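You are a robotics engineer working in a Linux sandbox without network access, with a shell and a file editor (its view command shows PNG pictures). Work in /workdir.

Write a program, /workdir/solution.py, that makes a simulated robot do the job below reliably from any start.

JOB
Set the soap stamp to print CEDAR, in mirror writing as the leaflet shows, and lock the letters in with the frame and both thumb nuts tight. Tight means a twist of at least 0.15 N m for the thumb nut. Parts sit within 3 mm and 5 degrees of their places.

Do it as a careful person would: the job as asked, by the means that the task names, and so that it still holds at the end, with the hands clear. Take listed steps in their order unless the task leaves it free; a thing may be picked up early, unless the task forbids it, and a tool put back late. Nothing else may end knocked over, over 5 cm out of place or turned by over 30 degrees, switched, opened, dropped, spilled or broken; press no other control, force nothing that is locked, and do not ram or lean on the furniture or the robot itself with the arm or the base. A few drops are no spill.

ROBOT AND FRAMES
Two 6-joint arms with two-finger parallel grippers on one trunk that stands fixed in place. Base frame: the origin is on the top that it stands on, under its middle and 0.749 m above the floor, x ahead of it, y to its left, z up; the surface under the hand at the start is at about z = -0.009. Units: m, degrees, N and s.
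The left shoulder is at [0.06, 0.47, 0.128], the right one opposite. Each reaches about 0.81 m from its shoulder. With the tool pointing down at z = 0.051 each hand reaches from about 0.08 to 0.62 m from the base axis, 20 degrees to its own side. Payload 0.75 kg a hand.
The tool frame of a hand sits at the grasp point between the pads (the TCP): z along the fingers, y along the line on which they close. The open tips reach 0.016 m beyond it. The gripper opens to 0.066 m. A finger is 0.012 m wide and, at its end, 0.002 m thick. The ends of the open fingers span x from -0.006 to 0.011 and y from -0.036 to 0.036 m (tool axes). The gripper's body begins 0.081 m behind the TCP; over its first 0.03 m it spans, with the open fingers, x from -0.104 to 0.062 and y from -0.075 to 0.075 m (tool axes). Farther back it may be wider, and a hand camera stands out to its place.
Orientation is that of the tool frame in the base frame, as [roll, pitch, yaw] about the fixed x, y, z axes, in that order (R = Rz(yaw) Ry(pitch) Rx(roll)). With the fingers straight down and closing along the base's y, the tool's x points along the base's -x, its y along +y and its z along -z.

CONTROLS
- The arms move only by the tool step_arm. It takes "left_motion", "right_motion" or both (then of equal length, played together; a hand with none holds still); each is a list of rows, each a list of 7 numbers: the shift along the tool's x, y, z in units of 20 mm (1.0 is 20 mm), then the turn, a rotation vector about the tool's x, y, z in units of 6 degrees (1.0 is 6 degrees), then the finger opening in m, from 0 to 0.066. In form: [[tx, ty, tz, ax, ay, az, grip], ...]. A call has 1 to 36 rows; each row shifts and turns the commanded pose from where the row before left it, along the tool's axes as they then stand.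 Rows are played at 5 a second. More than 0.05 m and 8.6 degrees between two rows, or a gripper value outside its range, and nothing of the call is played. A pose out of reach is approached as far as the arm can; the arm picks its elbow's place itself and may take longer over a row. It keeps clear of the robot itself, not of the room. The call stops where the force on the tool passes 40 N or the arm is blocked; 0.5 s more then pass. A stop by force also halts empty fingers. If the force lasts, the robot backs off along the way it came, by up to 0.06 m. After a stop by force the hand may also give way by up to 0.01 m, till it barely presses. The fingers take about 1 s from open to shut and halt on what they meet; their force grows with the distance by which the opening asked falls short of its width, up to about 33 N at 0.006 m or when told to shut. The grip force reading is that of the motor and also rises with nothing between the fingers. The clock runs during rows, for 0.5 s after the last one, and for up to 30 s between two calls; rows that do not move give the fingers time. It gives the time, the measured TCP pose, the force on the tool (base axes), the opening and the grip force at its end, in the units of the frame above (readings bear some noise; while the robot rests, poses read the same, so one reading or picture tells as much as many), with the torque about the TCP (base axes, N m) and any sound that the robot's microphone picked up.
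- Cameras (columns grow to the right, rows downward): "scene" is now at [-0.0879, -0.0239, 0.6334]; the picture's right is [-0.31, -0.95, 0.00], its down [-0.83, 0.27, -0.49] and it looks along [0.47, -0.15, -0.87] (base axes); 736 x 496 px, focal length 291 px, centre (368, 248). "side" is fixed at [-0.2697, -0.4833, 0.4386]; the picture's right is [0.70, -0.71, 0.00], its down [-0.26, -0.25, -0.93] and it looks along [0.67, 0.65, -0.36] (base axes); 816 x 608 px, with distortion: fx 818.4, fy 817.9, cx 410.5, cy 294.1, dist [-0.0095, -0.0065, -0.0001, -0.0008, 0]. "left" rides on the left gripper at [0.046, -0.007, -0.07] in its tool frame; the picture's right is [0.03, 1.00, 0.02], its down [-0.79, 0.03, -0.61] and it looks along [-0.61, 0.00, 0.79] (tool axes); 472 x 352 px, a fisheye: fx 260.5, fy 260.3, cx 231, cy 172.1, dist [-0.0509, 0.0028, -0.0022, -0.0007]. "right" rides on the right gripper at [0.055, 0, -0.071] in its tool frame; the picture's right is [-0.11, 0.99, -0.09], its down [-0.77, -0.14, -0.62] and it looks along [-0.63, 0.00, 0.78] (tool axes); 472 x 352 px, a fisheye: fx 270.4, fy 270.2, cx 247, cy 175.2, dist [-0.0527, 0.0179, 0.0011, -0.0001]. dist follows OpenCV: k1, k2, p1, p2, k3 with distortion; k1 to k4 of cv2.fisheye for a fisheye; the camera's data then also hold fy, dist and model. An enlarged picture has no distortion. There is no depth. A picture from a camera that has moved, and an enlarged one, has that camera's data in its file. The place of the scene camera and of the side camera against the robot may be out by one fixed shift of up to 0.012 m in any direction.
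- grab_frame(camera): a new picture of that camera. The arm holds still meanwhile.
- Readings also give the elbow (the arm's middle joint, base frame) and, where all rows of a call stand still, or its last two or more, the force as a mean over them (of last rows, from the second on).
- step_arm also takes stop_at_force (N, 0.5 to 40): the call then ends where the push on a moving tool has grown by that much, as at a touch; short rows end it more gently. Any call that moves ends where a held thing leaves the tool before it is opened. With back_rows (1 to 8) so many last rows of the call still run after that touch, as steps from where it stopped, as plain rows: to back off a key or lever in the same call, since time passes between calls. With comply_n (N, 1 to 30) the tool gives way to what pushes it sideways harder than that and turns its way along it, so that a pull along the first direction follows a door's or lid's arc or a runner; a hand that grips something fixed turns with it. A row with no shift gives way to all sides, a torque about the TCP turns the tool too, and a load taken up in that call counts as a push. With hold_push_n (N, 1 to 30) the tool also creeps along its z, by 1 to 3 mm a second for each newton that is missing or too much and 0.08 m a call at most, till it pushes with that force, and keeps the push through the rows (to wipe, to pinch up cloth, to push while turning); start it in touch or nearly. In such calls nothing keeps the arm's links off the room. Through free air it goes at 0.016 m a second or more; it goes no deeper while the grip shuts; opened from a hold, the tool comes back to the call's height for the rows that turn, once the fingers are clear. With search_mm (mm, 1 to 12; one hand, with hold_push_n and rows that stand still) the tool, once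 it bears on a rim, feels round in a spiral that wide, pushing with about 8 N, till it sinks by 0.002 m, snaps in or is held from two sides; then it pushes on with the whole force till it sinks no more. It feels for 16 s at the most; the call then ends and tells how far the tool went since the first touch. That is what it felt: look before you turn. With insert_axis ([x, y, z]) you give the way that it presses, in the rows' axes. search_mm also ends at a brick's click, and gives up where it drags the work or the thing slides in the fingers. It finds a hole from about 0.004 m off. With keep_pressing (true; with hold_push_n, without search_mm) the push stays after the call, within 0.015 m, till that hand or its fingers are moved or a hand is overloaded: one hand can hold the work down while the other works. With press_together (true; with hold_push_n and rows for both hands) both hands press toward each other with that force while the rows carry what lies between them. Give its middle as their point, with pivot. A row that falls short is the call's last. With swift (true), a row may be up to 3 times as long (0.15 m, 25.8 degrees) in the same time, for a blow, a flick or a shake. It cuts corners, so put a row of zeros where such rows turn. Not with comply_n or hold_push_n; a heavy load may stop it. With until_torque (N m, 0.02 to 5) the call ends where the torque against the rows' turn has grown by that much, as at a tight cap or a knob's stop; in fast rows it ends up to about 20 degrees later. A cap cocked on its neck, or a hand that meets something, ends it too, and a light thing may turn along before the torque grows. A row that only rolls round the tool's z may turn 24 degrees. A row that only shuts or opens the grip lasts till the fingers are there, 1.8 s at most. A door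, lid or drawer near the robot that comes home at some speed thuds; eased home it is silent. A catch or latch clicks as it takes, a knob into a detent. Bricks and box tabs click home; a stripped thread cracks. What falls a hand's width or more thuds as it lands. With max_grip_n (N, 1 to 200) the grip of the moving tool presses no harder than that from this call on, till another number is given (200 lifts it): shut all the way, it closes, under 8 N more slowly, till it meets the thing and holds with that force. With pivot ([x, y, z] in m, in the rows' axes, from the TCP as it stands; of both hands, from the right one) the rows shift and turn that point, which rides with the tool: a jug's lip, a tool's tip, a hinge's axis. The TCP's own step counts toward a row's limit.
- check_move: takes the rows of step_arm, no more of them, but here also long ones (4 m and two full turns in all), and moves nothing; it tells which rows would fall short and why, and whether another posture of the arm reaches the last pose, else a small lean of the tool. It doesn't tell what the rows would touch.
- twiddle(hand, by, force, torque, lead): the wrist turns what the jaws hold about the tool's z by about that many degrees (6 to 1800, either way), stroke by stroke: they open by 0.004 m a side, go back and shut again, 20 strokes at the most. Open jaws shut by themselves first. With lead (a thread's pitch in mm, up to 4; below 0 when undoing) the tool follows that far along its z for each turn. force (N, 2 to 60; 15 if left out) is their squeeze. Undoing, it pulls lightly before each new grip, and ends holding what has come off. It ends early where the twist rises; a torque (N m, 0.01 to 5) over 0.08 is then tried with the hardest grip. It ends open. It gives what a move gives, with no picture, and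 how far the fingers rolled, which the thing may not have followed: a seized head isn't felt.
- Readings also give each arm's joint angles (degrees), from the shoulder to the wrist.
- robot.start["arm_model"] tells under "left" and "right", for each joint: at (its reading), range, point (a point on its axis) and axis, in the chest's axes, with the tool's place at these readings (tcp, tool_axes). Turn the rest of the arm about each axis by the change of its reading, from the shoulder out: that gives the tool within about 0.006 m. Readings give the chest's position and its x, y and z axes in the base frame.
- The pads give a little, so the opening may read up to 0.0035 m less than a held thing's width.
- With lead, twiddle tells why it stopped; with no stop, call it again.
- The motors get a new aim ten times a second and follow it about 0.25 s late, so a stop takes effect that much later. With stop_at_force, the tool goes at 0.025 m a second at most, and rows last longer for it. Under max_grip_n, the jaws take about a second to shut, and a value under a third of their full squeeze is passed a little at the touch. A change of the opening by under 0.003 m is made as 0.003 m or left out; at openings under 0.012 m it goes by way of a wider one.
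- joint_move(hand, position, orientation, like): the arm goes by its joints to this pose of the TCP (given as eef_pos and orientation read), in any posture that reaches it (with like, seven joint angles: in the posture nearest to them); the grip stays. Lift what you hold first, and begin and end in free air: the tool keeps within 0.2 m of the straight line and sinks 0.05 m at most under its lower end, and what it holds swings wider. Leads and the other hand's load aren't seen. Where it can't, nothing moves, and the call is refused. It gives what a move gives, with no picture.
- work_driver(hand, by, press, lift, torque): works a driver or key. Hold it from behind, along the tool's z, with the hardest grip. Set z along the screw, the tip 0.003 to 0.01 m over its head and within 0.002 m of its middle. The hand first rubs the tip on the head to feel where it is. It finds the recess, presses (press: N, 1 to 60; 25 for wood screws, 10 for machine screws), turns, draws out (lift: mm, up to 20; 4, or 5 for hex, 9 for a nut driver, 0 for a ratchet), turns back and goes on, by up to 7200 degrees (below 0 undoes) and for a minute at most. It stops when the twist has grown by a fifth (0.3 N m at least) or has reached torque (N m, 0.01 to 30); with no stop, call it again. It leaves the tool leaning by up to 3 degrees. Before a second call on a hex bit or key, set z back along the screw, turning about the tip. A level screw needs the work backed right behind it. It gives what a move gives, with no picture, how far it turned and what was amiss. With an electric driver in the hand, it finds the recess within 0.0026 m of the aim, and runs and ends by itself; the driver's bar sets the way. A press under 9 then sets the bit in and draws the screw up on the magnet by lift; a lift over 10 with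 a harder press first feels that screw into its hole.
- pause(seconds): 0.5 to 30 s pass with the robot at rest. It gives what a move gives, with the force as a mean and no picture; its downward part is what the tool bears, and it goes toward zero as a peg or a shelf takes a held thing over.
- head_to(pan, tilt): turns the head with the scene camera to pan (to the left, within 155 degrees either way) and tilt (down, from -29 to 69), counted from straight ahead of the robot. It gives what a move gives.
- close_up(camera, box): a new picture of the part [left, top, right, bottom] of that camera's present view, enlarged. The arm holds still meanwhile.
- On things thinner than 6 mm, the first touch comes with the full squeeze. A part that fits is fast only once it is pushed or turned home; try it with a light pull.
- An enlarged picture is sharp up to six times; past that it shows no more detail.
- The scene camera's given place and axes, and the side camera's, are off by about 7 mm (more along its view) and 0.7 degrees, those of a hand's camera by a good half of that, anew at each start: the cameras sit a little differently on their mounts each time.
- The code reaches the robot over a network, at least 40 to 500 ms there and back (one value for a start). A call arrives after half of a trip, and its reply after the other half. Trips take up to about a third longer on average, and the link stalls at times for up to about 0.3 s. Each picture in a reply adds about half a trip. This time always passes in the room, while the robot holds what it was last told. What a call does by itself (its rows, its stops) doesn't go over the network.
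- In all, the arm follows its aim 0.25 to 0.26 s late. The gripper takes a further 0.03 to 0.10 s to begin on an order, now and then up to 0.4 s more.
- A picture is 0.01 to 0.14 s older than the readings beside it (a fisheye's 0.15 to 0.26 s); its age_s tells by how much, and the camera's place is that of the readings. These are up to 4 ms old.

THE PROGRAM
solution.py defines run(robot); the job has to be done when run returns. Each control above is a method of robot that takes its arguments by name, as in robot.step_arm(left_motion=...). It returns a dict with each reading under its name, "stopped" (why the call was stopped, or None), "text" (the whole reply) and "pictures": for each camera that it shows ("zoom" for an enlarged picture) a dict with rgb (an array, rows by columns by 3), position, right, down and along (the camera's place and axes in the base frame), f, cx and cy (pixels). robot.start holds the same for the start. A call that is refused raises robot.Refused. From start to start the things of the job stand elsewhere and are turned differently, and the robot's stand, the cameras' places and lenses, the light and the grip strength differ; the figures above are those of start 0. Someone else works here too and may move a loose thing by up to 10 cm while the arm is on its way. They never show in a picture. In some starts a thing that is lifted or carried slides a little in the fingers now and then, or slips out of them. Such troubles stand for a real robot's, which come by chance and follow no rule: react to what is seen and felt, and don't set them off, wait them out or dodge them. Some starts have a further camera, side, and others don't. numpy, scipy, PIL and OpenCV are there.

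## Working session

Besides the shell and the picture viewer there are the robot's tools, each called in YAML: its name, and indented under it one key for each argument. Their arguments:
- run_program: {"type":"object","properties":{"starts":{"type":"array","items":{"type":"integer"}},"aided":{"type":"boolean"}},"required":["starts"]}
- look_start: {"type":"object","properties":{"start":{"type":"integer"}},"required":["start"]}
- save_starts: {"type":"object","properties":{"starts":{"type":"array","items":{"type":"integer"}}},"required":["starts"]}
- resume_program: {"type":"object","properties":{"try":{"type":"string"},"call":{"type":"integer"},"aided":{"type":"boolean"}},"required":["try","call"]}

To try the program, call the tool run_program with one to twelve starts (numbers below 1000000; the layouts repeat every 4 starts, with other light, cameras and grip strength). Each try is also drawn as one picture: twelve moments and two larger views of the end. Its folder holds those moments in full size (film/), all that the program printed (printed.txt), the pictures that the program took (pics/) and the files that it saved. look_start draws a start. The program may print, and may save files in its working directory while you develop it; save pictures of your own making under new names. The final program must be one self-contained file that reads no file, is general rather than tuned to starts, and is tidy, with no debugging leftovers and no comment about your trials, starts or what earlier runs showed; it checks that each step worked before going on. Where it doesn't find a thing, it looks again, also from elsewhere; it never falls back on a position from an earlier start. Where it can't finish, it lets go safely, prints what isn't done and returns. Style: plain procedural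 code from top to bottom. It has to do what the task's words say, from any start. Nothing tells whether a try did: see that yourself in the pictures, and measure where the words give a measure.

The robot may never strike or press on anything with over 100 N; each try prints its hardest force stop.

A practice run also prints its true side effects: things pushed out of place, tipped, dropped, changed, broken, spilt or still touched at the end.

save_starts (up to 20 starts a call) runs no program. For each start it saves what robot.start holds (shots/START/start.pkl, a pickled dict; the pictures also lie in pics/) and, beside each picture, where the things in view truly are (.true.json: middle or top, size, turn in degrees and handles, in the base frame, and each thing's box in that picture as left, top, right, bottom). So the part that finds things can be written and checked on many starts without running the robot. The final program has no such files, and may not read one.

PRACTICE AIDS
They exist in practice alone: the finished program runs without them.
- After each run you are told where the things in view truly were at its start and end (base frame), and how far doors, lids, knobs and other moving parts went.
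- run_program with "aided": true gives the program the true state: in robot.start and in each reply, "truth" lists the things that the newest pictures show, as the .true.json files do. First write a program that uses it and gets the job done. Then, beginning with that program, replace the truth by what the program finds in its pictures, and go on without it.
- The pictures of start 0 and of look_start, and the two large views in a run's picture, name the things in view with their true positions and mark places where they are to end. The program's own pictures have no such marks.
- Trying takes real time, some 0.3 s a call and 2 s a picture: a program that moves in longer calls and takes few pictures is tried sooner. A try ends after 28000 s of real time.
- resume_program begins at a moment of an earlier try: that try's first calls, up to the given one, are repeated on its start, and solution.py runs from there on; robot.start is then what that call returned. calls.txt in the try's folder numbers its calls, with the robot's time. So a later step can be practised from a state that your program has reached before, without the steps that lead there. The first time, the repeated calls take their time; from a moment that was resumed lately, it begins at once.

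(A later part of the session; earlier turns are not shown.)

```bash
cd /workdir && cat src/a_geo.py
```

```text
"""Set the soap stamp to CEDAR, put the keeper frame on and tighten both thumb nuts.

Lengths are in mm and angles in degrees. Poses are 4 x 4 matrices in the frame of the kit board (z = 0 on
its top). The parts are found by fitting their edges to pictures; the same fits calibrate the arms.
"""
import itertools

import cv2
import numpy as np
from numpy.linalg import inv, norm
from scipy.spatial import ConvexHull
from scipy.spatial.transform import Rotation

# Proportions of the kit, in units that are scaled to the kit at hand.
HOLDER_X, HOLDER_Y, HOLDER_FOOT, HOLDER_TOP = 70.0, 25.05, 1.9, 19.6
POCKET_X, POCKET_Y, POCKET_FLOOR = 41.9, 14.85, 11.2
STUD_X, STUD_R, STUD_TIP_R, STUD_TOP = 54.75, 3.53, 2.64, 32.35
BLOCK_X, BLOCK_Y, BLOCK_TOP, FOOT_Y, FOOT_TOP = 7.9, 9.76, 27.55, 13.43, 8.38
LETTER_TOP, PEN_R = 29.9, 1.25
FRAME_X, FRAME_Y, FRAME_TOP, WINDOW_X, WINDOW_Y, HOLE_R = 68.1, 19.67, 5.05, 41.47, 10.77, 4.03
NUT_R, NUT_FACE_R, NUT_BORE_R, NUT_TOP = 12.0, 10.8, 3.7, 10.75
LETTERS = {
    "C": [[(-4.6, 4.4), (-2.05, 6.75), (1.15, 6.75), (3.6, 4.5), (4.5, 0), (3.6, -4.5), (1.15, -6.75),
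           (-2.05, -6.75), (-4.6, -4.4)]],
    "E": [[(-4.4, 6.75), (4.5, 6.75), (4.5, -6.75), (-4.4, -6.75)], [(4.5, 0), (-2.55, 0)]],
    "D": [[(4.5, 6.75), (-1.55, 6.75), (-3.6, 4.6), (-4.45, 0), (-3.6, -4.6), (-1.55, -6.75), (4.5, -6.75),
           (4.5, 6.75)]],
    "A": [[(-4.95, -6.75), (0, 6.75), (4.95, -6.75)], [(-3.4, -2.6), (3.4, -2.6)]],
    "R": [[(4.5, -6.75), (4.5, 6.75), (-1.65, 6.75), (-3.45, 5.4), (-4, 3.1), (-3.45, 0.9), (-1.65, -0.45),
           (4.5, -0.45)], [(-0.3, -0.45), (-4.45, -6.75)]],
    "T": [[(-4.95, 6.75), (4.95, 6.75)], [(0, 6.75), (0, -6.75)]],
    "L": [[(4.5, 6.75), (4.5, -6.75), (-4.5, -6.75)]],
    "M": [[(-4.95, -6.75), (-4.95, 6.75), (0, -1.7), (4.95, 6.75), (4.95, -6.75)]],
}
WORD = "CEDAR"
NUTS = ("nut 1", "nut 2")
HANDS = ("left", "right")
STEPS = (*WORD, "frame", *NUTS)
LETTER_PITCH, FRAME_SEAT = 16.1, 20.4
NUT_TURN = 54.0  # the widest stroke that keeps the fingers off the letters
TIGHT = 0.25  # N m as read at the wrist: what the job asks, the joint's friction and a margin
LEAN = 40.0  # the steepest lean of a hand that keeps its body off the board

# Where the left hand takes pictures, as its place against what it looks at and its heading.
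KIT_VIEWS = (((40, 90, 160), 90), ((30, 190, 120), 100), ((10, 40, 130), 170), ((110, 80, 110), 30))
PART_VIEWS = (((0, 0, 90), 20), ((0, 0, 75), 100), ((0, 0, 90), 180))

# Ways to hold a part that lies astray: the turn that lays the line between the pads along y, a point on that
# line, half the width there, and how many mm the fingertips may reach past the point.
HOLDS = {
    "block": [((0, 0, 0), (0, 0, 19), BLOCK_Y, (5, 1, -2.5)), ((0, 0, 90), (0, 0, 16), BLOCK_X, (5, 0, -5))],
    "nut": [((0, 0, 0), (0, 0, NUT_TOP / 2), NUT_R, (3, 0)), ((90, 0, 0), (0, 0, NUT_TOP / 2), NUT_TOP / 2, (0, -5))],
    "frame": [((0, 0, 0), (0, (FRAME_Y + WINDOW_Y) / 2, FRAME_TOP / 2), (FRAME_Y - WINDOW_Y) / 2, (3, 1.5)),
              ((90, 0, 0), (0, (FRAME_Y + WINDOW_Y) / 2, FRAME_TOP / 2), FRAME_TOP / 2, (4, 1))],
}

# The arm: its six joints among the seven readings, their friction, and the fingertips in the tool's frame.
JOINTS = [0, 1, 3, 4, 5, 6]
DROOP = np.array([0, 1.1, 0.5, 0, 0, 0])
BAND = np.array([0.14, 0.75, 0.3, 0.22, 0.38, 0.12])
SCATTER = np.array([0.05, 0.13, 0.17, 0.09, 0.17, 0.1])
TIP, PAD_X = 15.5, 3.0

shapes = {}
parts = {}
arms = {}
world = {}
random = np.random.default_rng(0)


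# ---------------------------------------------------------------- poses

def pose(shift=(0, 0, 0), turn=(0, 0, 0)):
    out = np.eye(4)
    out[:3, :3] = cv2.Rodrigues(np.radians(np.array(turn, float)))[0]
    out[:3, 3] = shift
    return out


def up(height):
    return pose((0, 0, height))


def spin(angle):
    return pose(turn=(0, 0, angle))


def carry(frame, points):
    return points @ frame[:3, :3].T + frame[:3, 3]


def about(pivot, twist):
    """The motion that turns by twist[3:] about a point and shifts by twist[:3]."""
    return pose(pivot + twist[:3], twist[3:]) @ pose(-pivot)


def difference(goal, now):
    """Shift and rotation vector that lead from one pose to another."""
    turn = Rotation.from_matrix(goal[:3, :3] @ now[:3, :3].T).as_rotvec(degrees=True)
    return np.r_[goal[:3, 3] - now[:3, 3], turn]


def heading(frame):
    return np.degrees(np.arctan2(frame[1, 0], frame[0, 0]))


def tilt(frame):
    return np.degrees(np.arccos(np.clip(frame[2, 2], -1, 1)))


def laid_flat(place, height):
    return pose((*place[:2, 3], height), (0, 0, heading(place)))


def sized(length):
    return np.array(length, float) * world["scale"]


def scaled(frame):
    return frame @ np.diag([world["scale"]] * 3 + [1])


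# ---------------------------------------------------------------- shapes
# Edges are rows of point and direction; solids are convex, given by their corners.

def line(a, b, spacing=1.6):
    a, b = np.array(a, float), np.array(b, float)
    count = max(1, int(norm(b - a) / spacing) - 1)
    along = (np.arange(count)[:, None] + 1) / (count + 1)
    return [np.c_[a + along * (b - a), np.tile((b - a) / norm(b - a), (count, 1))]]


def rectangle(x, y, z, spacing=1.6):
    return [edge for s in (1, -1) for edge in line((-x, s * y, z), (x, s * y, z), spacing)
            + line((s * x, -y, z), (s * x, y, z), spacing)]


def uprights(x, y, low, high):
    return [line((a * x, b * y, low), (a * x, b * y, high))[0] for a in (1, -1) for b in (1, -1)]


def circle(x, radius, z, count):
    a = np.arange(count) * 2 * np.pi / count
    return [np.c_[x + radius * np.cos(a), radius * np.sin(a), z + 0 * a, -np.sin(a), np.cos(a), 0 * a]]


def box(xs, ys, zs):
    return [np.array(list(itertools.product(xs, ys, zs)), float)]


def walls(x, y, inner_x, inner_y, zs):
    return [solid for s in (1, -1) for solid in box((s * inner_x, s * x), (-y, y), zs)
            + box((-x, x), (s * inner_y, s * y), zs)]


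def drum(x, radius, low, high):
    return [np.concatenate(circle(x, radius, low, 16) + circle(x, radius, high, 16))[:, :3]]


def planes(corners):
    return np.unique(ConvexHull(corners).equations.round(5), axis=0)


def letter_outline(letter):
    """The rim of a raised letter; its outside lies to the right of each edge's direction."""
    strokes = [np.array(pair, float) for path in LETTERS[letter] for pair in zip(path, path[1:])]
    rim = []
    for a, b in strokes + [stroke[::-1] for stroke in strokes]:
        side = np.array([b[1] - a[1], a[0] - b[0]]) / norm(b - a) * PEN_R
        rim += line((*(a + side), LETTER_TOP), (*(b + side), LETTER_TOP), 1.0)
    rim = np.concatenate(rim)
    for a, b in strokes:
        share = np.clip((rim[:, :2] - a) @ (b - a) / norm(b - a) ** 2, 0, 1)
        rim = rim[norm(rim[:, :2] - a - share[:, None] * (b - a), axis=1) > PEN_R - 0.01]
    return rim


def add_shape(name, edges, solids, drums=(), rim=None):
    solids = solids + [drum(*each)[0] for each in drums]
    shapes[name] = {"edges": np.concatenate(edges), "drums": drums, "rim": rim, "hulls": solids,
                    "corners": np.concatenate(solids), "solids": [planes(each) for each in solids]}


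def kind(name):
    return "nut" if name in NUTS else "block" if name in LETTERS else name


def corners_of(name, place):
    return carry(scaled(place), shapes[name]["corners"])


def lowest(name, place):
    return corners_of(name, place)[:, 2].min()


def build_shapes():
    ends = (STUD_X, -STUD_X)
    add_shape("holder",
              rectangle(HOLDER_X, HOLDER_Y, HOLDER_TOP, 2) + rectangle(HOLDER_X, HOLDER_Y, HOLDER_FOOT, 6)
              + uprights(HOLDER_X, HOLDER_Y, HOLDER_FOOT, HOLDER_TOP) + rectangle(POCKET_X, POCKET_Y, HOLDER_TOP, 3)
              + [circle(x, STUD_TIP_R, STUD_TOP, 10)[0] for x in ends]
              + [circle(x, STUD_R, HOLDER_TOP, 12)[0] for x in ends],
              walls(HOLDER_X, HOLDER_Y, POCKET_X, POCKET_Y, (HOLDER_FOOT, HOLDER_TOP))
              + box((-HOLDER_X, HOLDER_X), (-HOLDER_Y, HOLDER_Y), (HOLDER_FOOT, POCKET_FLOOR)),
              [(x, STUD_R, HOLDER_TOP - 0.5, STUD_TOP - 1.2) for x in ends])
    add_shape("frame",
              rectangle(FRAME_X, FRAME_Y, FRAME_TOP, 2) + rectangle(FRAME_X, FRAME_Y, 0, 4)
              + rectangle(WINDOW_X, WINDOW_Y, FRAME_TOP, 2) + rectangle(WINDOW_X, WINDOW_Y, 0, 4)
              + [circle(x, HOLE_R, FRAME_TOP, 24)[0] for x in ends],
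              walls(FRAME_X, FRAME_Y, WINDOW_X, WINDOW_Y, (0, FRAME_TOP)))
    for name in NUTS:
        faces = [circle(0, radius, z, 28)[0] for radius in (NUT_FACE_R, NUT_BORE_R) for z in (0, NUT_TOP)]
        add_shape(name, faces + circle(0, NUT_R, 0.9, 40), drum(0, NUT_FACE_R, 0, NUT_TOP),
                  [(0, NUT_R, 0.9, NUT_TOP - 1)])
    for letter in LETTERS:
        add_shape(letter,
                  rectangle(BLOCK_X, BLOCK_Y, BLOCK_TOP) + uprights(BLOCK_X, BLOCK_Y, FOOT_TOP, BLOCK_TOP)
                  + rectangle(BLOCK_X, FOOT_Y, 0) + uprights(BLOCK_X, FOOT_Y, 0, FOOT_TOP)
                  + rectangle(BLOCK_X, FOOT_Y, FOOT_TOP)[::2]
                  + [line((a * BLOCK_X, b * BLOCK_Y, FOOT_TOP), (a * BLOCK_X, b * FOOT_Y, FOOT_TOP), 1)[0]
                     for a in (1, -1) for b in (1, -1)],
                  box((-BLOCK_X, BLOCK_X), (-FOOT_Y, FOOT_Y), (0, FOOT_TOP))
                  + box((-BLOCK_X, BLOCK_X), (-BLOCK_Y, BLOCK_Y), (0, BLOCK_TOP))
                  + box((-5.8, 5.8), (-8, 8), (0, LETTER_TOP)), rim=letter_outline(letter))
    # A finger is in mm in the tool's frame, as it stands on the +y side with the gripper shut.
    add_shape("finger",
              line((8.32, -0.1, 15.56), (-1.48, -0.2, 15.31), 0.7) + line((-1.48, -0.2, 15.31), (-16.16, 3.92, -25))
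              + line((8.26, 1.4, 15.87), (12.4, 10.69, -5), 1),
              [np.concatenate(box((-1.5, 8.3), (-0.2, 1.4), (15.8,)) + box((-18, 17.5), (4.4, 22), (-30,))),
               np.concatenate(box((-16, 16), (4, 19), (-22,)) + box((-24, 27), (6, 45), (-38, -60)))])
```

```bash
cd /workdir && cat src/b_vis.py
```

```text
# ---------------------------------------------------------------- fitting shapes to pictures
# A camera is a dict with its pose, its enlarged pictures and the fingers that stand before it.

def stated_pose(picture):
    out = pose(np.array(picture["position"]) * 1000)
    out[:3, :3] = Rotation.from_matrix(np.array([picture[k] for k in ("right", "down", "along")]).T).as_matrix()
    return out


def prepare(picture):
    """A picture with its exposure evened out, its grain measured and its lens data."""
    rgb = np.sqrt(picture["rgb"].astype(np.float32) + 8)
    mix = np.array([[0.577, 0.577, 0.577], [1.06, -1.06, 0], [0.61, 0.61, -1.22]], np.float32)
    image = cv2.GaussianBlur(rgb @ mix.T * np.float32(200 / np.median(rgb)), (0, 0), 0.8)
    grain = np.median(norm(cv2.blur(image[:, 2:] - image[:, :-2], (1, 5)), axis=2)) / 2
    return {"rgb": picture["rgb"], "image": image, "grain": max(0.5, grain), "f": picture["f"], "maps": {},
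            "centre": np.array([picture["cx"], picture["cy"]]) - 0.5, "size": np.array(image.shape[1::-1])}


def pixels(view, points):
    return points[..., :2] / np.maximum(points[..., 2:], 1) * view["f"] + view["centre"]


def normals(view, to_camera, edges):
    here = pixels(view, carry(to_camera, edges[:, :3]))
    step = pixels(view, carry(to_camera, edges[:, :3] + 0.1 * edges[:, 3:])) - here
    return here, np.c_[step[:, 1], -step[:, 0]] / (norm(step, axis=1)[:, None] + 1e-9)


def hidden(points, eye, frame, solids):
    """Which of the points lie behind these solids, as seen from the eye."""
    points, eye = carry(inv(frame), points), carry(inv(frame), eye)
    out = np.zeros(len(points), bool)
    for solid in solids:
        rate = (eye - points) @ solid[:, :3].T
        cut = -(points @ solid[:, :3].T + solid[:, 3] + 0.1) / np.where(abs(rate) < 1e-9, 1e-9, rate)
        out |= np.where(rate < 0, cut, 0).max(1, initial=0) < np.where(rate < 0, 1, cut).min(1, initial=1)
    return out


def moved_edges(motion, edges):
    return np.c_[carry(motion, edges[:, :3]), edges[:, 3:] @ motion[:3, :3].T]


def finger_frames(tool, gap):
    return [tool @ np.diag([1, side, 1, 1]) @ pose((0, gap / 2, 0)) for side in (1, -1)]


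def visible_edges(camera, name, place):
    """The edges of a part at this place that the camera can see."""
    shape, frame, eye = shapes[name], scaled(place), camera["pose"][:3, 3]
    local = carry(inv(frame), eye)
    edges = [shape["edges"]]
    for x, radius, low, high in shape["drums"]:
        half = np.arccos(min(1, radius / np.hypot(local[0] - x, local[1])))
        for a in np.arctan2(local[1], local[0] - x) + np.array([half, -half]):
            foot = (x + radius * np.cos(a), radius * np.sin(a))
            edges += line((*foot, low), (*foot, high), 1.2)
    edges = moved_edges(frame, np.concatenate(edges))
    edges = edges[~hidden(edges[:, :3], eye, frame, shape["solids"])]
    if shape["rim"] is not None and local[2] - LETTER_TOP > 0.6 * norm(local[:2]):
        rim = shape["rim"]
        sight = (local - rim[:, :3]) / (local[2] - LETTER_TOP)
        edges = np.r_[edges, moved_edges(frame, rim[sight[:, 0] * rim[:, 4] - sight[:, 1] * rim[:, 3] < 0.08])]
    seen = np.zeros(len(edges), bool)
    for view in camera["views"]:
        seen |= inside(view, pixels(view, carry(inv(camera["pose"]), edges[:, :3])))
    edges = edges[seen]
    for other, there in parts.items():
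        if other != name and len(edges):
            edges = edges[~hidden(edges[:, :3], eye, scaled(there), shapes[other]["solids"])]
    for finger in camera["fingers"]:
        padded = [solid - [0, 0, 0, 0.7] for solid in shapes["finger"]["solids"]]
        edges = edges[~hidden(edges[:, :3], eye, camera["pose"] @ finger, padded)]
    return edges


def inside(view, spots):
    return (spots > 4).all(-1) & (spots < view["size"] - 5).all(-1)


def edge_maps(view, blur):
    """For eight directions, how clearly an edge runs that way near each pixel."""
    if blur not in view["maps"]:
        smooth = cv2.GaussianBlur(view["image"], (0, 0), 0.8)
        dx, dy = cv2.Sobel(smooth, -1, 1, 0) / 8, cv2.Sobel(smooth, -1, 0, 1) / 8
        xx, yy, xy = (dx * dx).sum(2), (dy * dy).sum(2), (dx * dy).sum(2)
        total = xx + yy + (1.5 + 2 * view["grain"]) ** 2
        maps = []
        for a in np.arange(8) * np.pi / 4:
            match = ((xx - yy) * np.cos(a) + 2 * xy * np.sin(a)) / total
            maps.append(cv2.GaussianBlur(np.maximum(match, 0.3 * match).astype(np.float32), (0, 0), blur))
        view["maps"][blur] = np.pad(np.array(maps)[:, 1:-1, 1:-1], ((0, 0), (1, 1), (1, 1)))
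    return view["maps"][blur]


def search(camera, edges, pivot, spread, tries=1500):
    """The motion of these edges that best lays them on the pictures, by a narrowing random search."""
    edges = edges[random.permutation(len(edges))[:300]]
    to_camera, spread = inv(camera["pose"]), np.array(spread, float)
    best = np.zeros((1, 6))
    for width, blur in ((1, 3.5), (0.4, 3.5), (0.25, 3.5), (0.15, 1.5), (0.08, 1.5), (0.04, 1.5)):
        trial = np.r_[best, best[random.integers(len(best), size=tries)]
                      + random.normal(size=(tries, 6)) * width * (spread > 0)]
        turns = to_camera[:3, :3] @ Rotation.from_rotvec(trial[:, 3:] * spread[3:], degrees=True).as_matrix()
        shifts = carry(to_camera, pivot + trial[:, :3] * spread[:3])
        score = -0.001 * len(edges) * (trial ** 2).sum(1)
        for view in camera["views"]:
            spots, across = normals(view, to_camera, edges)
            keep = inside(view, spots)
            way = np.round(np.arctan2(across[keep, 1], across[keep, 0]) * 8 / np.pi).astype(int) % 8
            spots = pixels(view, (edges[keep, :3] - pivot) @ turns.transpose(0, 2, 1) + shifts[:, None])
            spots = np.clip(spots + 0.5, 0, view["size"] - 1).astype(int)
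            score += edge_maps(view, blur)[way, spots[..., 1], spots[..., 0]].sum(1)
        best = trial[np.argsort(-score)[:int(6 + 40 * width)]]
    return about(pivot, best[0] * spread)


def measure(camera, edges, reach):
    """For edge points: where they are, how a shift moves them across the edge in the picture, how many
    pixels off the picture's edge lies, and how clear that edge is."""
    to_camera, rows = inv(camera["pose"]), [np.zeros((0, 8))]
    for view in camera["views"]:
        spots, across = normals(view, to_camera, edges)
        keep = inside(view, spots)
        if not keep.any():
            continue
        spots, across, points = spots[keep], across[keep], edges[keep, :3]
        steps = np.arange(-reach - 1, reach + 1.1, 0.5)
        grid = (spots[:, None, None] + across[:, None, None] * steps[:, None, None]
                + (across[:, ::-1] * [-1, 1])[:, None, None] * np.arange(-2, 3)[:, None])
        strip = cv2.remap(view["image"], grid.reshape(len(spots), -1, 2).astype(np.float32), None,
                          cv2.INTER_CUBIC, borderMode=cv2.BORDER_REPLICATE).reshape(len(spots), -1, 5, 3)
        slope = norm((strip[:, 2:] - strip[:, :-2]).mean(2), axis=2)
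        askew = norm(strip[:, 1:-1, 4] - strip[:, 1:-1, 0], axis=2) / 4
        clear = np.clip((slope - 1.5 * askew) / view["grain"] / 2 - 0.5, 0, 1)
        peak = (slope[:, 1:-1] >= slope[:, 2:]) & (slope[:, 1:-1] > slope[:, :-2])
        merit = peak * (clear * slope ** 0.4)[:, 1:-1] * np.exp(-(steps[2:-2] / reach) ** 2)
        row, at = np.arange(len(spots)), merit.argmax(1) + 1
        before, top, after = slope[row, at - 1], slope[row, at], slope[row, at + 1]
        offset = steps[at + 1] + np.clip((before - after) / np.minimum(before - 2 * top + after, -1e-6), -1, 1) / 4
        local = carry(to_camera, points)
        rate = np.c_[across, -(across * local[:, :2]).sum(1) / local[:, 2]] * view["f"] / local[:, 2:]
        rows.append(np.c_[points, rate @ to_camera[:3, :3], offset, clear[row, at] * (merit.max(1) > 0)])
    rows = np.concatenate(rows)
    return rows[:, :3], rows[:, 3:6], rows[:, 6], rows[:, 7]


def support(camera, edges):
    """The share of these edges that the pictures confirm."""
    _, _, offset, clear = measure(camera, edges, 2)
    return float(np.mean((abs(offset) < 1.2) * (clear > 0.2))) if len(offset) >= 15 else 0.0


def twist_rates(points, rate, pivot):
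    return np.c_[rate, np.radians(np.cross(points - pivot, rate))]


def robust_step(rates, offset, clear, so_far, reach):
    """Least squares that discounts stray edges; the unknowns are in units of their expected spread."""
    step = np.zeros(rates.shape[1])
    for width in (0.6, 0.4, 0.25, 0.25, 0.25):
        weight = clear / (1 + ((offset - rates @ step) / max(0.7, width * reach)) ** 2) ** 2
        step = np.linalg.solve(rates.T @ (rates * weight[:, None]) + np.eye(len(step)),
                               rates.T @ (weight * offset) - so_far)
    return step


def align(camera, edges, pivot, spread, reaches=(5, 4, 3, 2, 2)):
    """The small motion that lays these edges exactly on the pictures."""
    motion, so_far = np.eye(4), np.zeros(6)
    for reach in reaches:
        points, rate, offset, clear = measure(camera, moved_edges(motion, edges), reach)
        step = robust_step(twist_rates(points, rate, pivot) * spread, offset, clear, so_far, reach)
        so_far += step
        motion = about(pivot, step * spread) @ motion
    return motion


def fit_part(camera, name, place, spread, pivot=None, tries=500):
    """Where a part is, starting from a guess, and how well the pictures confirm it."""
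    pivot = place[:3, 3] if pivot is None else pivot
    edges = visible_edges(camera, name, place)
    if len(edges) < 15:
        return place, 0.0
    if tries:
        place = search(camera, edges, pivot, spread, tries) @ place
    for reaches in ((5, 4, 3), (3, 2, 2)):
        place = align(camera, visible_edges(camera, name, place), pivot, spread, reaches) @ place
    return place, support(camera, visible_edges(camera, name, place))


def all_edges(camera, names):
    return np.concatenate([np.zeros((0, 6))] + [visible_edges(camera, name, parts[name]) for name in names])


def fit_camera(camera, names, pivot, spread, tries=0):
    """Correct a camera's pose from the parts that it sees; tells how well the pictures confirm it."""
    if tries:
        camera["pose"] = inv(search(camera, all_edges(camera, names), pivot, spread, tries)) @ camera["pose"]
    for reaches in ((6, 5, 4), (3, 2, 2)):
        edges = all_edges(camera, names)
        camera["pose"] = inv(align(camera, edges, pivot, spread, reaches)) @ camera["pose"]
    return support(camera, edges)


def fit_together(camera, spreads, own_spread, reaches):
    """Fit a camera's pose together with the places of parts, each of which may be off by about its spread."""
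    names, centre = list(spreads), parts["holder"][:3, 3].copy()
    spread = np.array([own_spread, *spreads.values()], float)
    so_far = np.zeros(spread.size)
    for reach in reaches:
        rows = []
        for k, name in enumerate(names, 1):
            points, rate, offset, clear = measure(camera, visible_edges(camera, name, parts[name]), reach)
            rates = np.zeros((len(points), spread.size))
            rates[:, :6] = -twist_rates(points, rate, centre)
            rates[:, 6 * k:6 * k + 6] = twist_rates(points, rate, parts[name][:3, 3])
            rows.append(np.c_[rates * spread.ravel(), offset, clear])
        rows = np.concatenate(rows)
        step = robust_step(rows[:, :-2], rows[:, -2], rows[:, -1], so_far, reach)
        so_far += step
        twists = step.reshape(-1, 6) * spread
        camera["pose"] = about(centre, twists[0]) @ camera["pose"]
        for name, twist in zip(names, twists[1:]):
            parts[name] = about(parts[name][:3, 3], twist) @ parts[name]


# ---------------------------------------------------------------- finding parts anywhere on the table

def tones(rgb):
    mix = np.array([[0.33, 0.33, 0.33], [1.2, -1.2, 0], [0.4, 0.4, -0.8]], np.float32)
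    return np.log(rgb.astype(np.float32) + 15) @ mix.T


def plan_view(camera, view, height, cell):
    """A picture redrawn as from above for things at one height, and the place of each of its cells."""
    eye = camera["pose"][:3, 3]
    rays = np.c_[(box((0, 1), (0, 1), (0,))[0][:, :2] * view["size"] - view["centre"]) / view["f"], np.ones(4)]
    rays = rays @ camera["pose"][:3, :3].T
    corners = eye[:2] + rays[:, :2] * (height - eye[2]) / np.minimum(rays[:, 2:], -0.3)
    low, high = corners.min(0), corners.max(0)
    xs, ys = np.meshgrid(np.arange(low[0], high[0], cell), np.arange(low[1], high[1], cell))
    grid = np.dstack([xs, ys, np.full_like(xs, height)])
    spots = pixels(view, carry(inv(camera["pose"]), grid)).astype(np.float32)
    blur = max(0.5, 0.4 * cell * view["f"] / norm(grid.mean((0, 1)) - eye))
    smooth = cv2.GaussianBlur(tones(view["rgb"]), (0, 0), blur)
    return cv2.remap(smooth, spots, None, cv2.INTER_LINEAR, borderMode=cv2.BORDER_REPLICATE), grid, inside(view, spots)


def sketch(name, angle, cell, slant=np.zeros(2)):
    """A part's look from above at this heading, less its mean, and the weight of each cell (in kit units)."""
    board, black, steel, red, cream = (85, 115, 110), (48, 50, 52), (140, 143, 142), (180, 62, 42), (185, 175, 115)
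    radius = 12 if name in LETTERS else 22 if name in NUTS else 95
    cells = 2 * int(radius / cell) + 1
    canvas = np.zeros((4 * cells, 4 * cells, 4), np.uint8)

    def paint(outline, colour, depth=0.0, width=0.0):
        outline = np.array(outline, float)[:, :2] @ spin(angle)[:2, :2].T
        spots = ((np.r_[outline, outline + slant * depth] * 4 / cell + 2 * cells - 0.5) * 16).astype(np.int32)
        if width:
            cv2.polylines(canvas, [spots[:len(outline)]], False, (*colour, 255), int(width * 4 / cell), shift=4)
        else:
            cv2.fillConvexPoly(canvas, cv2.convexHull(spots), (*colour, 255), shift=4)

    def oblong(x, y):
        return box((-x, x), (-y, y), (0,))[0]

    if name in LETTERS:
        paint(oblong(BLOCK_X - 0.3, BLOCK_Y - 0.3), black)
        for path in LETTERS[name]:
            paint(path, cream, width=2.1 * PEN_R)
    elif name in NUTS:
        paint(circle(0, NUT_R + 3, 0, 24)[0], board, NUT_TOP)
        paint(circle(0, NUT_R, 0, 24)[0], red, NUT_TOP)
        paint(circle(0, NUT_BORE_R, 0, 12)[0], (60, 25, 18))
    elif name == "holder":
        paint(oblong(HOLDER_X + 9, HOLDER_Y + 9), board, HOLDER_TOP)
        paint(oblong(HOLDER_X, HOLDER_Y), black, HOLDER_TOP)
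        for x in (STUD_X, -STUD_X):
            paint(circle(x, STUD_R, 0, 12)[0], steel, HOLDER_TOP - STUD_TOP)
    else:
        paint(oblong(FRAME_X + 6, FRAME_Y + 6), (65, 90, 86), FRAME_TOP)
        for bar in walls(FRAME_X, FRAME_Y, WINDOW_X, WINDOW_Y, (0,)):
            paint(bar, steel, FRAME_TOP / 2)
        for x in (STUD_X, -STUD_X):
            paint(circle(x, HOLE_R, 0, 12)[0], black)
    area = canvas[..., 3:].astype(np.float32) / 255
    small = cv2.resize(np.dstack([tones(canvas[..., :3]) * area, area]), (cells, cells), interpolation=cv2.INTER_AREA)
    drawing, weight = small[..., :3] / np.maximum(small[..., 3:], 1e-3), small[..., 3:] / small[..., 3].sum()
    return drawing - (drawing * weight).sum((0, 1)), weight


def likeness(plan, drawing, weight):
    """Normalised correlation of a sketch with every spot of a plan view."""
    energy = (drawing ** 2 * weight).sum()
    match = sum(cv2.filter2D(plan[..., k], -1, (drawing * weight)[..., k]) for k in range(3))
    variance = cv2.filter2D((plan ** 2).sum(2), -1, weight) - (cv2.filter2D(plan, -1, weight) ** 2).sum(2)
    return match / np.sqrt(energy * (np.maximum(variance, 0) + 0.1 * energy))


def first(row):
    return row[0]


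def best_apart(found, count, apart=12):
    """The best of these (likeness, place, ...) finds, without those that repeat a better one's place."""
    kept = []
    for find in sorted(found, key=first, reverse=True):
        if len(kept) < count and all(norm((find[1] - other[1])[:3, 3]) > sized(apart) for other in kept):
            kept.append(find)
    return kept


def read_letters(camera, floor):
    """Likeness, place and letter of each block that stands face up at this height."""
    kinds = list(itertools.product(LETTERS, range(0, 360, 10)))
    drawings, weights = map(np.array, zip(*[sketch(letter, angle, 1.0) for letter, angle in kinds]))
    energy = (drawings ** 2 * weights).sum((1, 2, 3))
    drawings = (drawings * weights).transpose(0, 3, 1, 2).reshape(len(kinds), -1)
    weights, found = weights[:36].reshape(36, -1), []
    for view in camera["views"]:
        plan, grid, valid = plan_view(camera, view, floor + sized(LETTER_TOP - 0.7), sized(1))
        light, yellow, both = (cv2.GaussianBlur(layer, (0, 0), 5)
                               for layer in (plan[..., 0], plan[..., 2], plan[..., 0] * plan[..., 2]))
        cream = (both - light * yellow) * valid
        peaks = np.argwhere((cream == cv2.dilate(cream, np.ones((11, 11)))) & (cream > 0))
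        plan, grid = (np.pad(layer, ((24, 24), (24, 24), (0, 0)), "edge") for layer in (plan, grid))
        for i, j in peaks[np.argsort(-cream[tuple(peaks.T)])[:120]]:
            windows = np.lib.stride_tricks.sliding_window_view(plan[i:i + 49, j:j + 49], (25, 25), (0, 1))
            windows = windows.reshape(625, 3, 625)
            variance = (windows ** 2).sum(1) @ weights.T - ((windows @ weights.T) ** 2).sum(1)
            scores = windows.reshape(625, -1) @ drawings.T / np.sqrt(
                energy * (np.tile(np.maximum(variance, 0), len(LETTERS)) + 0.1 * energy))
            spot, best = np.unravel_index(scores.argmax(), scores.shape)
            x, y, _ = grid[i + 12 + spot // 25, j + 12 + spot % 25]
            found.append((scores[spot, best], pose((x, y, floor), (0, 0, kinds[best][1])), kinds[best][0]))
    return best_apart(found, 40)


def candidates(camera, name, floor=0.0, count=4):
    """The likeliest places of a part that stands upright at this height, with their likeness."""
    if name in LETTERS:
        if ("letters", floor) not in camera:
            camera["letters", floor] = read_letters(camera, floor)
        return [(score, place) for score, place, letter in camera["letters", floor] if letter == name][:count]
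    if name in NUTS:
        top, cell, angles = NUT_TOP, 2.0, [0]
    else:
        top, cell, angles = HOLDER_TOP if name == "holder" else FRAME_TOP, 3.5, range(-180, 0, 5)
    found = []
    for view in camera["views"]:
        plan, grid, valid = plan_view(camera, view, floor + sized(top), sized(cell))
        sight = camera["pose"][:3, 3] - grid[valid].mean(0)
        scores = np.array([likeness(plan, *sketch(name, a, cell, sight[:2] / sight[2])) for a in angles])
        best = scores.max(0) * valid
        for i, j in np.argwhere((best == cv2.dilate(best, np.ones((13, 13)))) & (best > 0.35)):
            found.append((best[i, j], pose((*grid[i, j, :2], floor), (0, 0, angles[scores[:, i, j].argmax()]))))
    return best_apart(found, count)


def colour_clue(view, name):
    """For each pixel, from 1 where it has the colour of this part to -1; the green board is the yardstick."""
    logs = cv2.GaussianBlur(np.log(view["rgb"].astype(np.float32) + 15), (0, 0), 1)
    shades = np.dstack([logs.mean(2), logs[..., 0] - logs[..., 1], logs[..., 1] - logs[..., 2]])
    board = np.median(shades[shades[..., 1] <= np.percentile(shades[..., 1], 15)], axis=0)
    light, red, yellow = cv2.split(shades - np.clip(board, (0, -0.4, -0.1), (9, -0.05, 0.2)))
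    margins = {"block": [yellow - 0.3, 0.5 - red + yellow / 4], "nut": [red - yellow / 4 - 0.5],
               "frame": [light - 0.05, 2 * red - 0.18, 0.7 - 2 * red, 0.2 - 2 * yellow]}
    return np.clip(10 * np.min(margins[kind(name)], axis=0), -1, 1)


def silhouette(view, to_camera, name):
    mask = np.zeros(view["size"][::-1], np.uint8)
    for hull in shapes[name]["hulls"]:
        spots = np.clip(pixels(view, carry(to_camera, hull)), -5000, 5000)
        cv2.fillConvexPoly(mask, cv2.convexHull((spots * 16).astype(np.int32)), 1, shift=4)
    return mask.view(bool)


def fresh_clue(camera, view, name):
    """The colour clue, less what the known parts and the fingers account for."""
    clue = colour_clue(view, name)
    for other, place in parts.items():
        covered = silhouette(view, inv(camera["pose"]) @ scaled(place), other)
        clue[covered] = np.clip(clue[covered], -0.3, 0.1 if kind(other) == kind(name) else 1)
    for finger in camera["fingers"]:
        clue[silhouette(view, finger, "finger")] = 0
    return clue


def colour_patches(camera, name):
    """Places of the largest fresh patches of a part's colour, with the share of its size that they fill."""
    found, reach = [], 14 if name == "frame" else 4
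    for view in camera["views"]:
        _, grid, valid = plan_view(camera, view, 15, sized(2))
        spots = pixels(view, carry(inv(camera["pose"]), grid)).astype(np.float32)
        plan = cv2.remap(np.maximum(fresh_clue(camera, view, name), 0), spots, None, cv2.INTER_LINEAR,
                         borderMode=cv2.BORDER_REPLICATE)
        share = (cv2.GaussianBlur(plan, (0, 0), reach) - 1.5 * cv2.GaussianBlur(plan, (0, 0), 3 * reach)) * valid
        peaks = (share == cv2.dilate(share, np.ones((21, 21)))) & (share > 0.08)
        found += [(score, pose(point)) for score, point in zip(share[peaks], grid[peaks])]
    return best_apart(found, 30)


def outline_fits(cameras, name, middle):
    """Poses near a point, any way up, in which a part's outline covers its colour in all these pictures."""
    corners, crops = sized(shapes[name]["corners"]), []
    centre = corners.mean(0)
    for camera in cameras:
        view, to_camera = camera["views"][0], inv(camera["pose"])
        local = carry(to_camera, middle)
        zoom = 60 * local[2] / view["f"] / (norm(corners - centre, axis=1).max() + 35)
        shift = 60 - zoom * pixels(view, local)
        clue = cv2.GaussianBlur(fresh_clue(camera, view, name), (0, 0), 1 / zoom)
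        crops.append({"clue": cv2.warpAffine(clue, np.c_[zoom * np.eye(2), shift], (120, 120)), "size": (120, 120),
                      "f": zoom * view["f"], "centre": zoom * view["centre"] + shift, "to camera": to_camera})

    def rated(place):
        cover = sum(crop["clue"][silhouette(crop, crop["to camera"] @ scaled(place), name)].sum() for crop in crops)
        return cover, place

    fits = [rated(pose(middle + random.normal(size=3) * 8, turn) @ pose(-centre))
            for turn in Rotation.from_quat(random.normal(size=(80, 4))).as_rotvec(degrees=True)]
    for stride, keep in ((6, 60), (4, 40), (2, 20), (1, 12)):
        for k, _ in itertools.product(range(len(fits)), range(70)):
            twist = random.normal(size=6) * random.random(6) * stride * (1, 1, 1, 6, 6, 6)
            trial = rated(about(carry(fits[k][1], centre), twist) @ fits[k][1])
            fits[k] = max(fits[k], trial, key=first)
        fits = sorted(fits, key=first)[-keep:]
    return [(cover / max(fits[-1][0], 1), place) for cover, place in fits]
```

```bash
cd /workdir && cat src/c_arm.py
```

```text
# ---------------------------------------------------------------- arm model and its calibration
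# world["errors"] holds the board's pose (6) and size (1) against the robot, then for each arm its joint
# offsets (6), its sag (2) and its camera's seat (6). A Kalman filter refines them with every picture.

class Setback(Exception):
    """A step did not work out; the scene has to be looked at again."""


def forward(arm, joints):
    """The tool's pose at these joint readings, and its rates per degree of each joint."""
    frame, axes, points = np.eye(4), [], []
    for axis, point, angle in zip(arm["axes"], arm["points"], joints - arm["at"]):
        axes.append(frame[:3, :3] @ axis)
        points.append(carry(frame, point))
        frame = frame @ about(point, np.r_[0, 0, 0, axis * angle])
    frame = frame @ arm["tool"]
    return frame, np.c_[np.radians(np.cross(axes, frame[:3, 3] - points)), axes].T


def true_tool(arm, joints, errors=None):
    """Where the tool really is over the board at these joint readings."""
    errors = world["errors"] if errors is None else errors
    own = errors[arm["errors"]]
    sag = own[6:8] * (np.sin(np.radians([joints[1], joints[1] + joints[2]])) - [0.5, 1])
    frame = pose(errors[:3], errors[3:6]) @ forward(arm, joints + own[:6] + np.r_[0, sag, 0, 0, 0])[0]
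    frame[:3, 3] += errors[6] / 100 * (frame[:3, 3] - world["eye"])
    return frame


def camera_seat(arm, errors=None):
    errors = world["errors"] if errors is None else errors
    return about(np.array([PAD_X, 0, TIP]), errors[arm["errors"]][8:]) @ arm["seat"]


def solve_joints(arm, goal, joints, reached):
    for _ in range(25):
        miss = difference(goal, reached(joints))
        if abs(miss).max() < 0.002:
            return joints
        rates = forward(arm, joints)[1]
        step = np.linalg.solve(rates.T @ rates + 1e-4 * np.eye(6), rates.T @ miss)
        joints = joints + step * min(1, 25 / abs(step).max())
    return None


def joints_for(arm, goal):
    """The joint readings that put the tool at this pose, or None where that is out of easy reach."""
    out = goal[:2, 3] - arm["points"][0, :2]
    swing = np.degrees(np.arctan2(out[1], out[0]))
    roll = (swing - heading(goal)) % 360 - 180
    seed = np.array([swing * arm["axes"][0, 2], 20, 80, 0, 80, roll * arm["axes"][0, 2]])
    joints = solve_joints(arm, goal, seed, lambda q: arm["trim"] @ true_tool(arm, q))
    if joints is None:
        return None
    joints[5] = (joints[5] + 180) % 360 - 180
    fits = (joints > arm["range"][:, 0] + 2).all() and (joints < arm["range"][:, 1] - 2).all()
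    return joints if fits and joints[2] > 20 else None


def learn(arm, seen):
    """Refine the calibration with the pose at which a hand's camera was seen to be."""
    def camera_at(errors):
        return true_tool(arm, arm["joints"], errors) @ camera_seat(arm, errors) @ inv(arm["seat"])

    prior, doubt = world["errors"], world["doubt"]
    drift = np.zeros(len(prior))
    drift[arm["errors"]][:6] = 0.02
    doubt = doubt + np.diag(drift ** 2)
    errors = prior
    for _ in range(2):
        expected = camera_at(errors)
        rates = np.array([difference(camera_at(errors + 0.01 * unit), expected) / 0.01
                          for unit in np.eye(len(prior))]).T
        gain = doubt @ rates.T @ inv(rates @ doubt @ rates.T + np.diag([0.45] * 3 + [0.2] * 3) ** 2)
        errors = prior + gain @ (difference(seen @ inv(arm["seat"]), expected) + rates @ (errors - prior))
    world["errors"], world["doubt"] = errors, doubt - gain @ rates @ doubt


def set_up_arms(robot):
    start = robot.start
    chest = pose(np.array(start["chest position"]) * 1000)
    chest[:3, :3] = Rotation.from_matrix(np.array(start["chest axes"]).T).as_matrix()
    for k, hand in enumerate(HANDS):
        model = start["arm_model"][hand]
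        axes = np.array(model["axis"])[JOINTS] @ chest[:3, :3].T
        tool = pose(np.array(model["tcp"]) * 1000)
        tool[:3, :3] = Rotation.from_matrix(np.array(model["tool_axes"]).T).as_matrix()
        arms[hand] = {"hand": hand, "side": 1 - 2 * k, "axes": axes / norm(axes, axis=1)[:, None],
                      "points": carry(chest, np.array(model["point"])[JOINTS] * 1000), "tool": chest @ tool,
                      "at": np.array(model["at"])[JOINTS], "range": np.array(model["range"])[JOINTS],
                      "errors": slice(7 + 14 * k, 21 + 14 * k), "opening": 50.0, "held": None, "parked": False,
                      "grip": np.eye(4), "trim": np.eye(4), "lens": start["pictures"][hand]}
    take_readings(start)
    forget_calibration(robot)


def forget_calibration(robot):
    for hand, arm in arms.items():
        arm["seat"] = inv(read_pose(robot.start, hand)) @ stated_pose(arm["lens"])
    spread = [10, 10, 10, 0.1, 0.1, 1, 3] + 2 * [1.5, 1, 1, 3.5, 3, 3.5, 0.4, 0.5, 0.25, 0.25, 0.25, 0.3, 0.3, 0.3]
    world.update(errors=np.zeros(len(spread)), doubt=np.diag(np.array(spread) ** 2), eye=np.zeros(3))


# ---------------------------------------------------------------- moving
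# A joint rests at its aim plus its droop, give or take its friction band. Goals are poses for arm["grip"],
# the frame of the part that the hand holds or is about to take.

def read_pose(reply, hand):
    out = pose(np.array(reply[hand + "_eef_pos"]) * 1000)
    out[:3, :3] = Rotation.from_euler("xyz", reply[hand + "_orientation"], degrees=True).as_matrix()
    return out


def take_readings(reply):
    for hand, arm in arms.items():
        joints = np.array(reply[hand + "_joint angles"])[JOINTS]
        frame, rates = forward(arm, joints)
        miss = difference(read_pose(reply, hand), frame)
        arm["joints"] = joints + np.linalg.solve(rates.T @ rates + 9 * np.eye(6), rates.T @ miss)
        arm["gap"] = reply[hand + "_finger_gap"] * 1000
    return reply


def tool_now(arm, turn=0.0):
    return arm["trim"] @ true_tool(arm, arm["joints"] + turn)


def grip_now(arm, turn=0.0):
    return tool_now(arm, turn) @ arm["grip"]


def grip_rates(arm):
    return np.array([difference(grip_now(arm, 0.1 * unit), grip_now(arm)) / 0.1 for unit in np.eye(6)]).T


def lose(name, how):
    """Strike a part from the map, so that it is sought anew."""
    parts.pop(name, None)
    raise Setback(f"{name} {how}")


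def check_held(arm, stopped=""):
    if arm["held"] and (arm["gap"] < 0.4 * arm["width"] or "left the tool" in stopped):
        arm["held"] = None
        lose(arm["part"], "slipped out of the fingers")


def play(robot, arm, aims, rest=1, pace=25.0, **options):
    """Lead the commanded joints through these aims, with the tool going straight from each to the next."""
    rows, last = [], forward(arm, arm["aim"])[0]
    for aim in aims:
        first, final = last, forward(arm, aim)[0]
        turn = aim - arm["aim"]
        swept = abs(turn[[0, 3, 5]]).sum() + abs(turn[[1, 2, 4]].sum())
        count = int(max(norm(final[:3, 3] - first[:3, 3]) / pace, swept / 8)) + 1
        for share in np.arange(1, count + 1) / count:
            frame = forward(arm, arm["aim"] + share * turn)[0]
            frame[:3, 3] = first[:3, 3] + share * (final[:3, 3] - first[:3, 3])
            step = difference(inv(last) @ frame, np.eye(4))
            rows.append([*(step[:3] / 20).tolist(), *(step[3:] / 6).tolist(), arm["opening"] / 1000])
            last = frame
        arm["aim"] = aim
    rows += [[0.0] * 6 + [arm["opening"] / 1000]] * rest
    arm["parked"] = False
    for k in range(0, len(rows), 36):
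        reply = take_readings(robot.step_arm(**{arm["hand"] + "_motion": rows[k:k + 36]}, **options))
        if reply["stopped"]:
            arm["aim"], arm["droop"] = arm["joints"], DROOP
            check_held(arm, reply["stopped"])
            raise Setback(f"the {arm['hand']} arm was stopped: {reply['stopped']}")
    check_held(arm)
    return reply


def turn_joints(robot, arm, turn, run_up=False, **how):
    """Turn each joint by so much. With run_up, wrist joints back off first where a turn is too short to start."""
    before, way = arm["joints"], np.sign(turn)
    backs = run_up & (abs(turn) < 0.4) & (np.arange(6) > 2)
    first = before - arm["droop"] + way * np.where(backs, -BAND - 0.4, BAND)
    play(robot, arm, [first, before - arm["droop"] + way * BAND + turn], **how)
    moved = arm["joints"] - before
    stuck = way * (moved * way < 0.04) * ~backs
    way = np.where(way == 0, np.sign(moved) * (abs(moved) > 0.15), way)
    surprise = arm["joints"] - arm["aim"] + way * BAND - arm["droop"]
    change = np.clip(0.55 * surprise - 0.6 * stuck * SCATTER, -0.35, 0.35)
    arm["droop"] = np.clip(arm["droop"] + change, DROOP - 1.5, DROOP + 1.5)


def move(robot, arm, goal, **how):
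    joints = joints_for(arm, goal @ inv(arm["grip"]))
    if joints is None:
        raise Setback(f"a pose is out of the {arm['hand']} arm's reach")
    turn_joints(robot, arm, joints - arm["joints"], **how)


def settle(robot, arm, goal, slack, height=0.0, run_up=True, tries=14):
    """Nudge the fewest joints till the shoulder alone could lower the grip by height into the goal.

    slack is the allowed miss along and about the goal's level axes. Tells the miss as a share of it."""
    for left in range(tries, -1, -1):
        rates, weights = grip_rates(arm), np.eye(6)
        weights[[0, 1, 3, 4], 2] = -rates[[0, 1, 3, 4], 1] / rates[2, 1]
        weights = np.kron(np.eye(2), spin(heading(goal))[:3, :3].T) @ weights / np.array(slack)[:, None]
        miss = weights @ difference(goal, grip_now(arm)) + [0, 0, height / slack[2], 0, 0, 0]
        if abs(miss).max() < (1 if left > 4 else 1.4) or not left:
            return abs(miss).max()
        choices = []
        for used in list(itertools.product((0, 1), repeat=6))[1:]:
            effect = weights @ rates * used
            turn = np.linalg.solve(effect.T @ effect + 0.02 * np.eye(6), effect.T @ miss) * used
            rest = miss - effect @ turn
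            choices.append((6 * (rest ** 4).sum() + 0.2 * ((effect * SCATTER) ** 2).sum() + 0.1 * sum(used), turn))
        turn_joints(robot, arm, min(choices, key=lambda choice: choice[0])[1], run_up, pace=6.0)


def heave(robot, arm, height):
    """Raise or lower the grip by the shoulder alone, which leaves the other joints at rest."""
    turn_joints(robot, arm, np.eye(6)[1] * height / grip_rates(arm)[2, 1], pace=4.0)


def sink(robot, arm, level):
    """Lower the grip gently to this height; tells how far above it the grip stays."""
    droop = arm["droop"]
    for _ in range(3):
        if grip_now(arm)[2, 3] > level + 0.6:
            heave(robot, arm, level - 0.3 - grip_now(arm)[2, 3])
    arm["droop"] = droop
    return grip_now(arm)[2, 3] - level


def set_fingers(robot, arm, opening, **options):
    arm["opening"] = float(np.clip(opening, 0, 66))
    play(robot, arm, [], rest=4, **options)


def pointing_down(position, angle):
    """The tool's pose with the fingers down and its x axis, the camera's side, at this heading."""
    return pose(position, (0, 0, angle)) @ pose(turn=(180, 0, 0))


def go_by_joints(robot, arm, joints):
    """Go to these joint readings; this also sets the commanded pose anew."""
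    arm["aim"], arm["droop"] = joints - DROOP, DROOP
    goal = forward(arm, arm["aim"])[0]
    take_readings(robot.joint_move(hand=arm["hand"], position=(goal[:3, 3] / 1000).tolist(),
                                   orientation=Rotation.from_matrix(goal[:3, :3]).as_euler("xyz", True).tolist(),
                                   like=np.insert(arm["aim"], 2, 0).tolist()))


def park(robot, arm):
    """Take the arm beside its own base, out of the way and out of the pictures."""
    if not arm["parked"]:
        go_by_joints(robot, arm, np.array([17.0, -29, 121, 0, 88, 17]))
        arm.update(parked=True, trim=np.eye(4))
```

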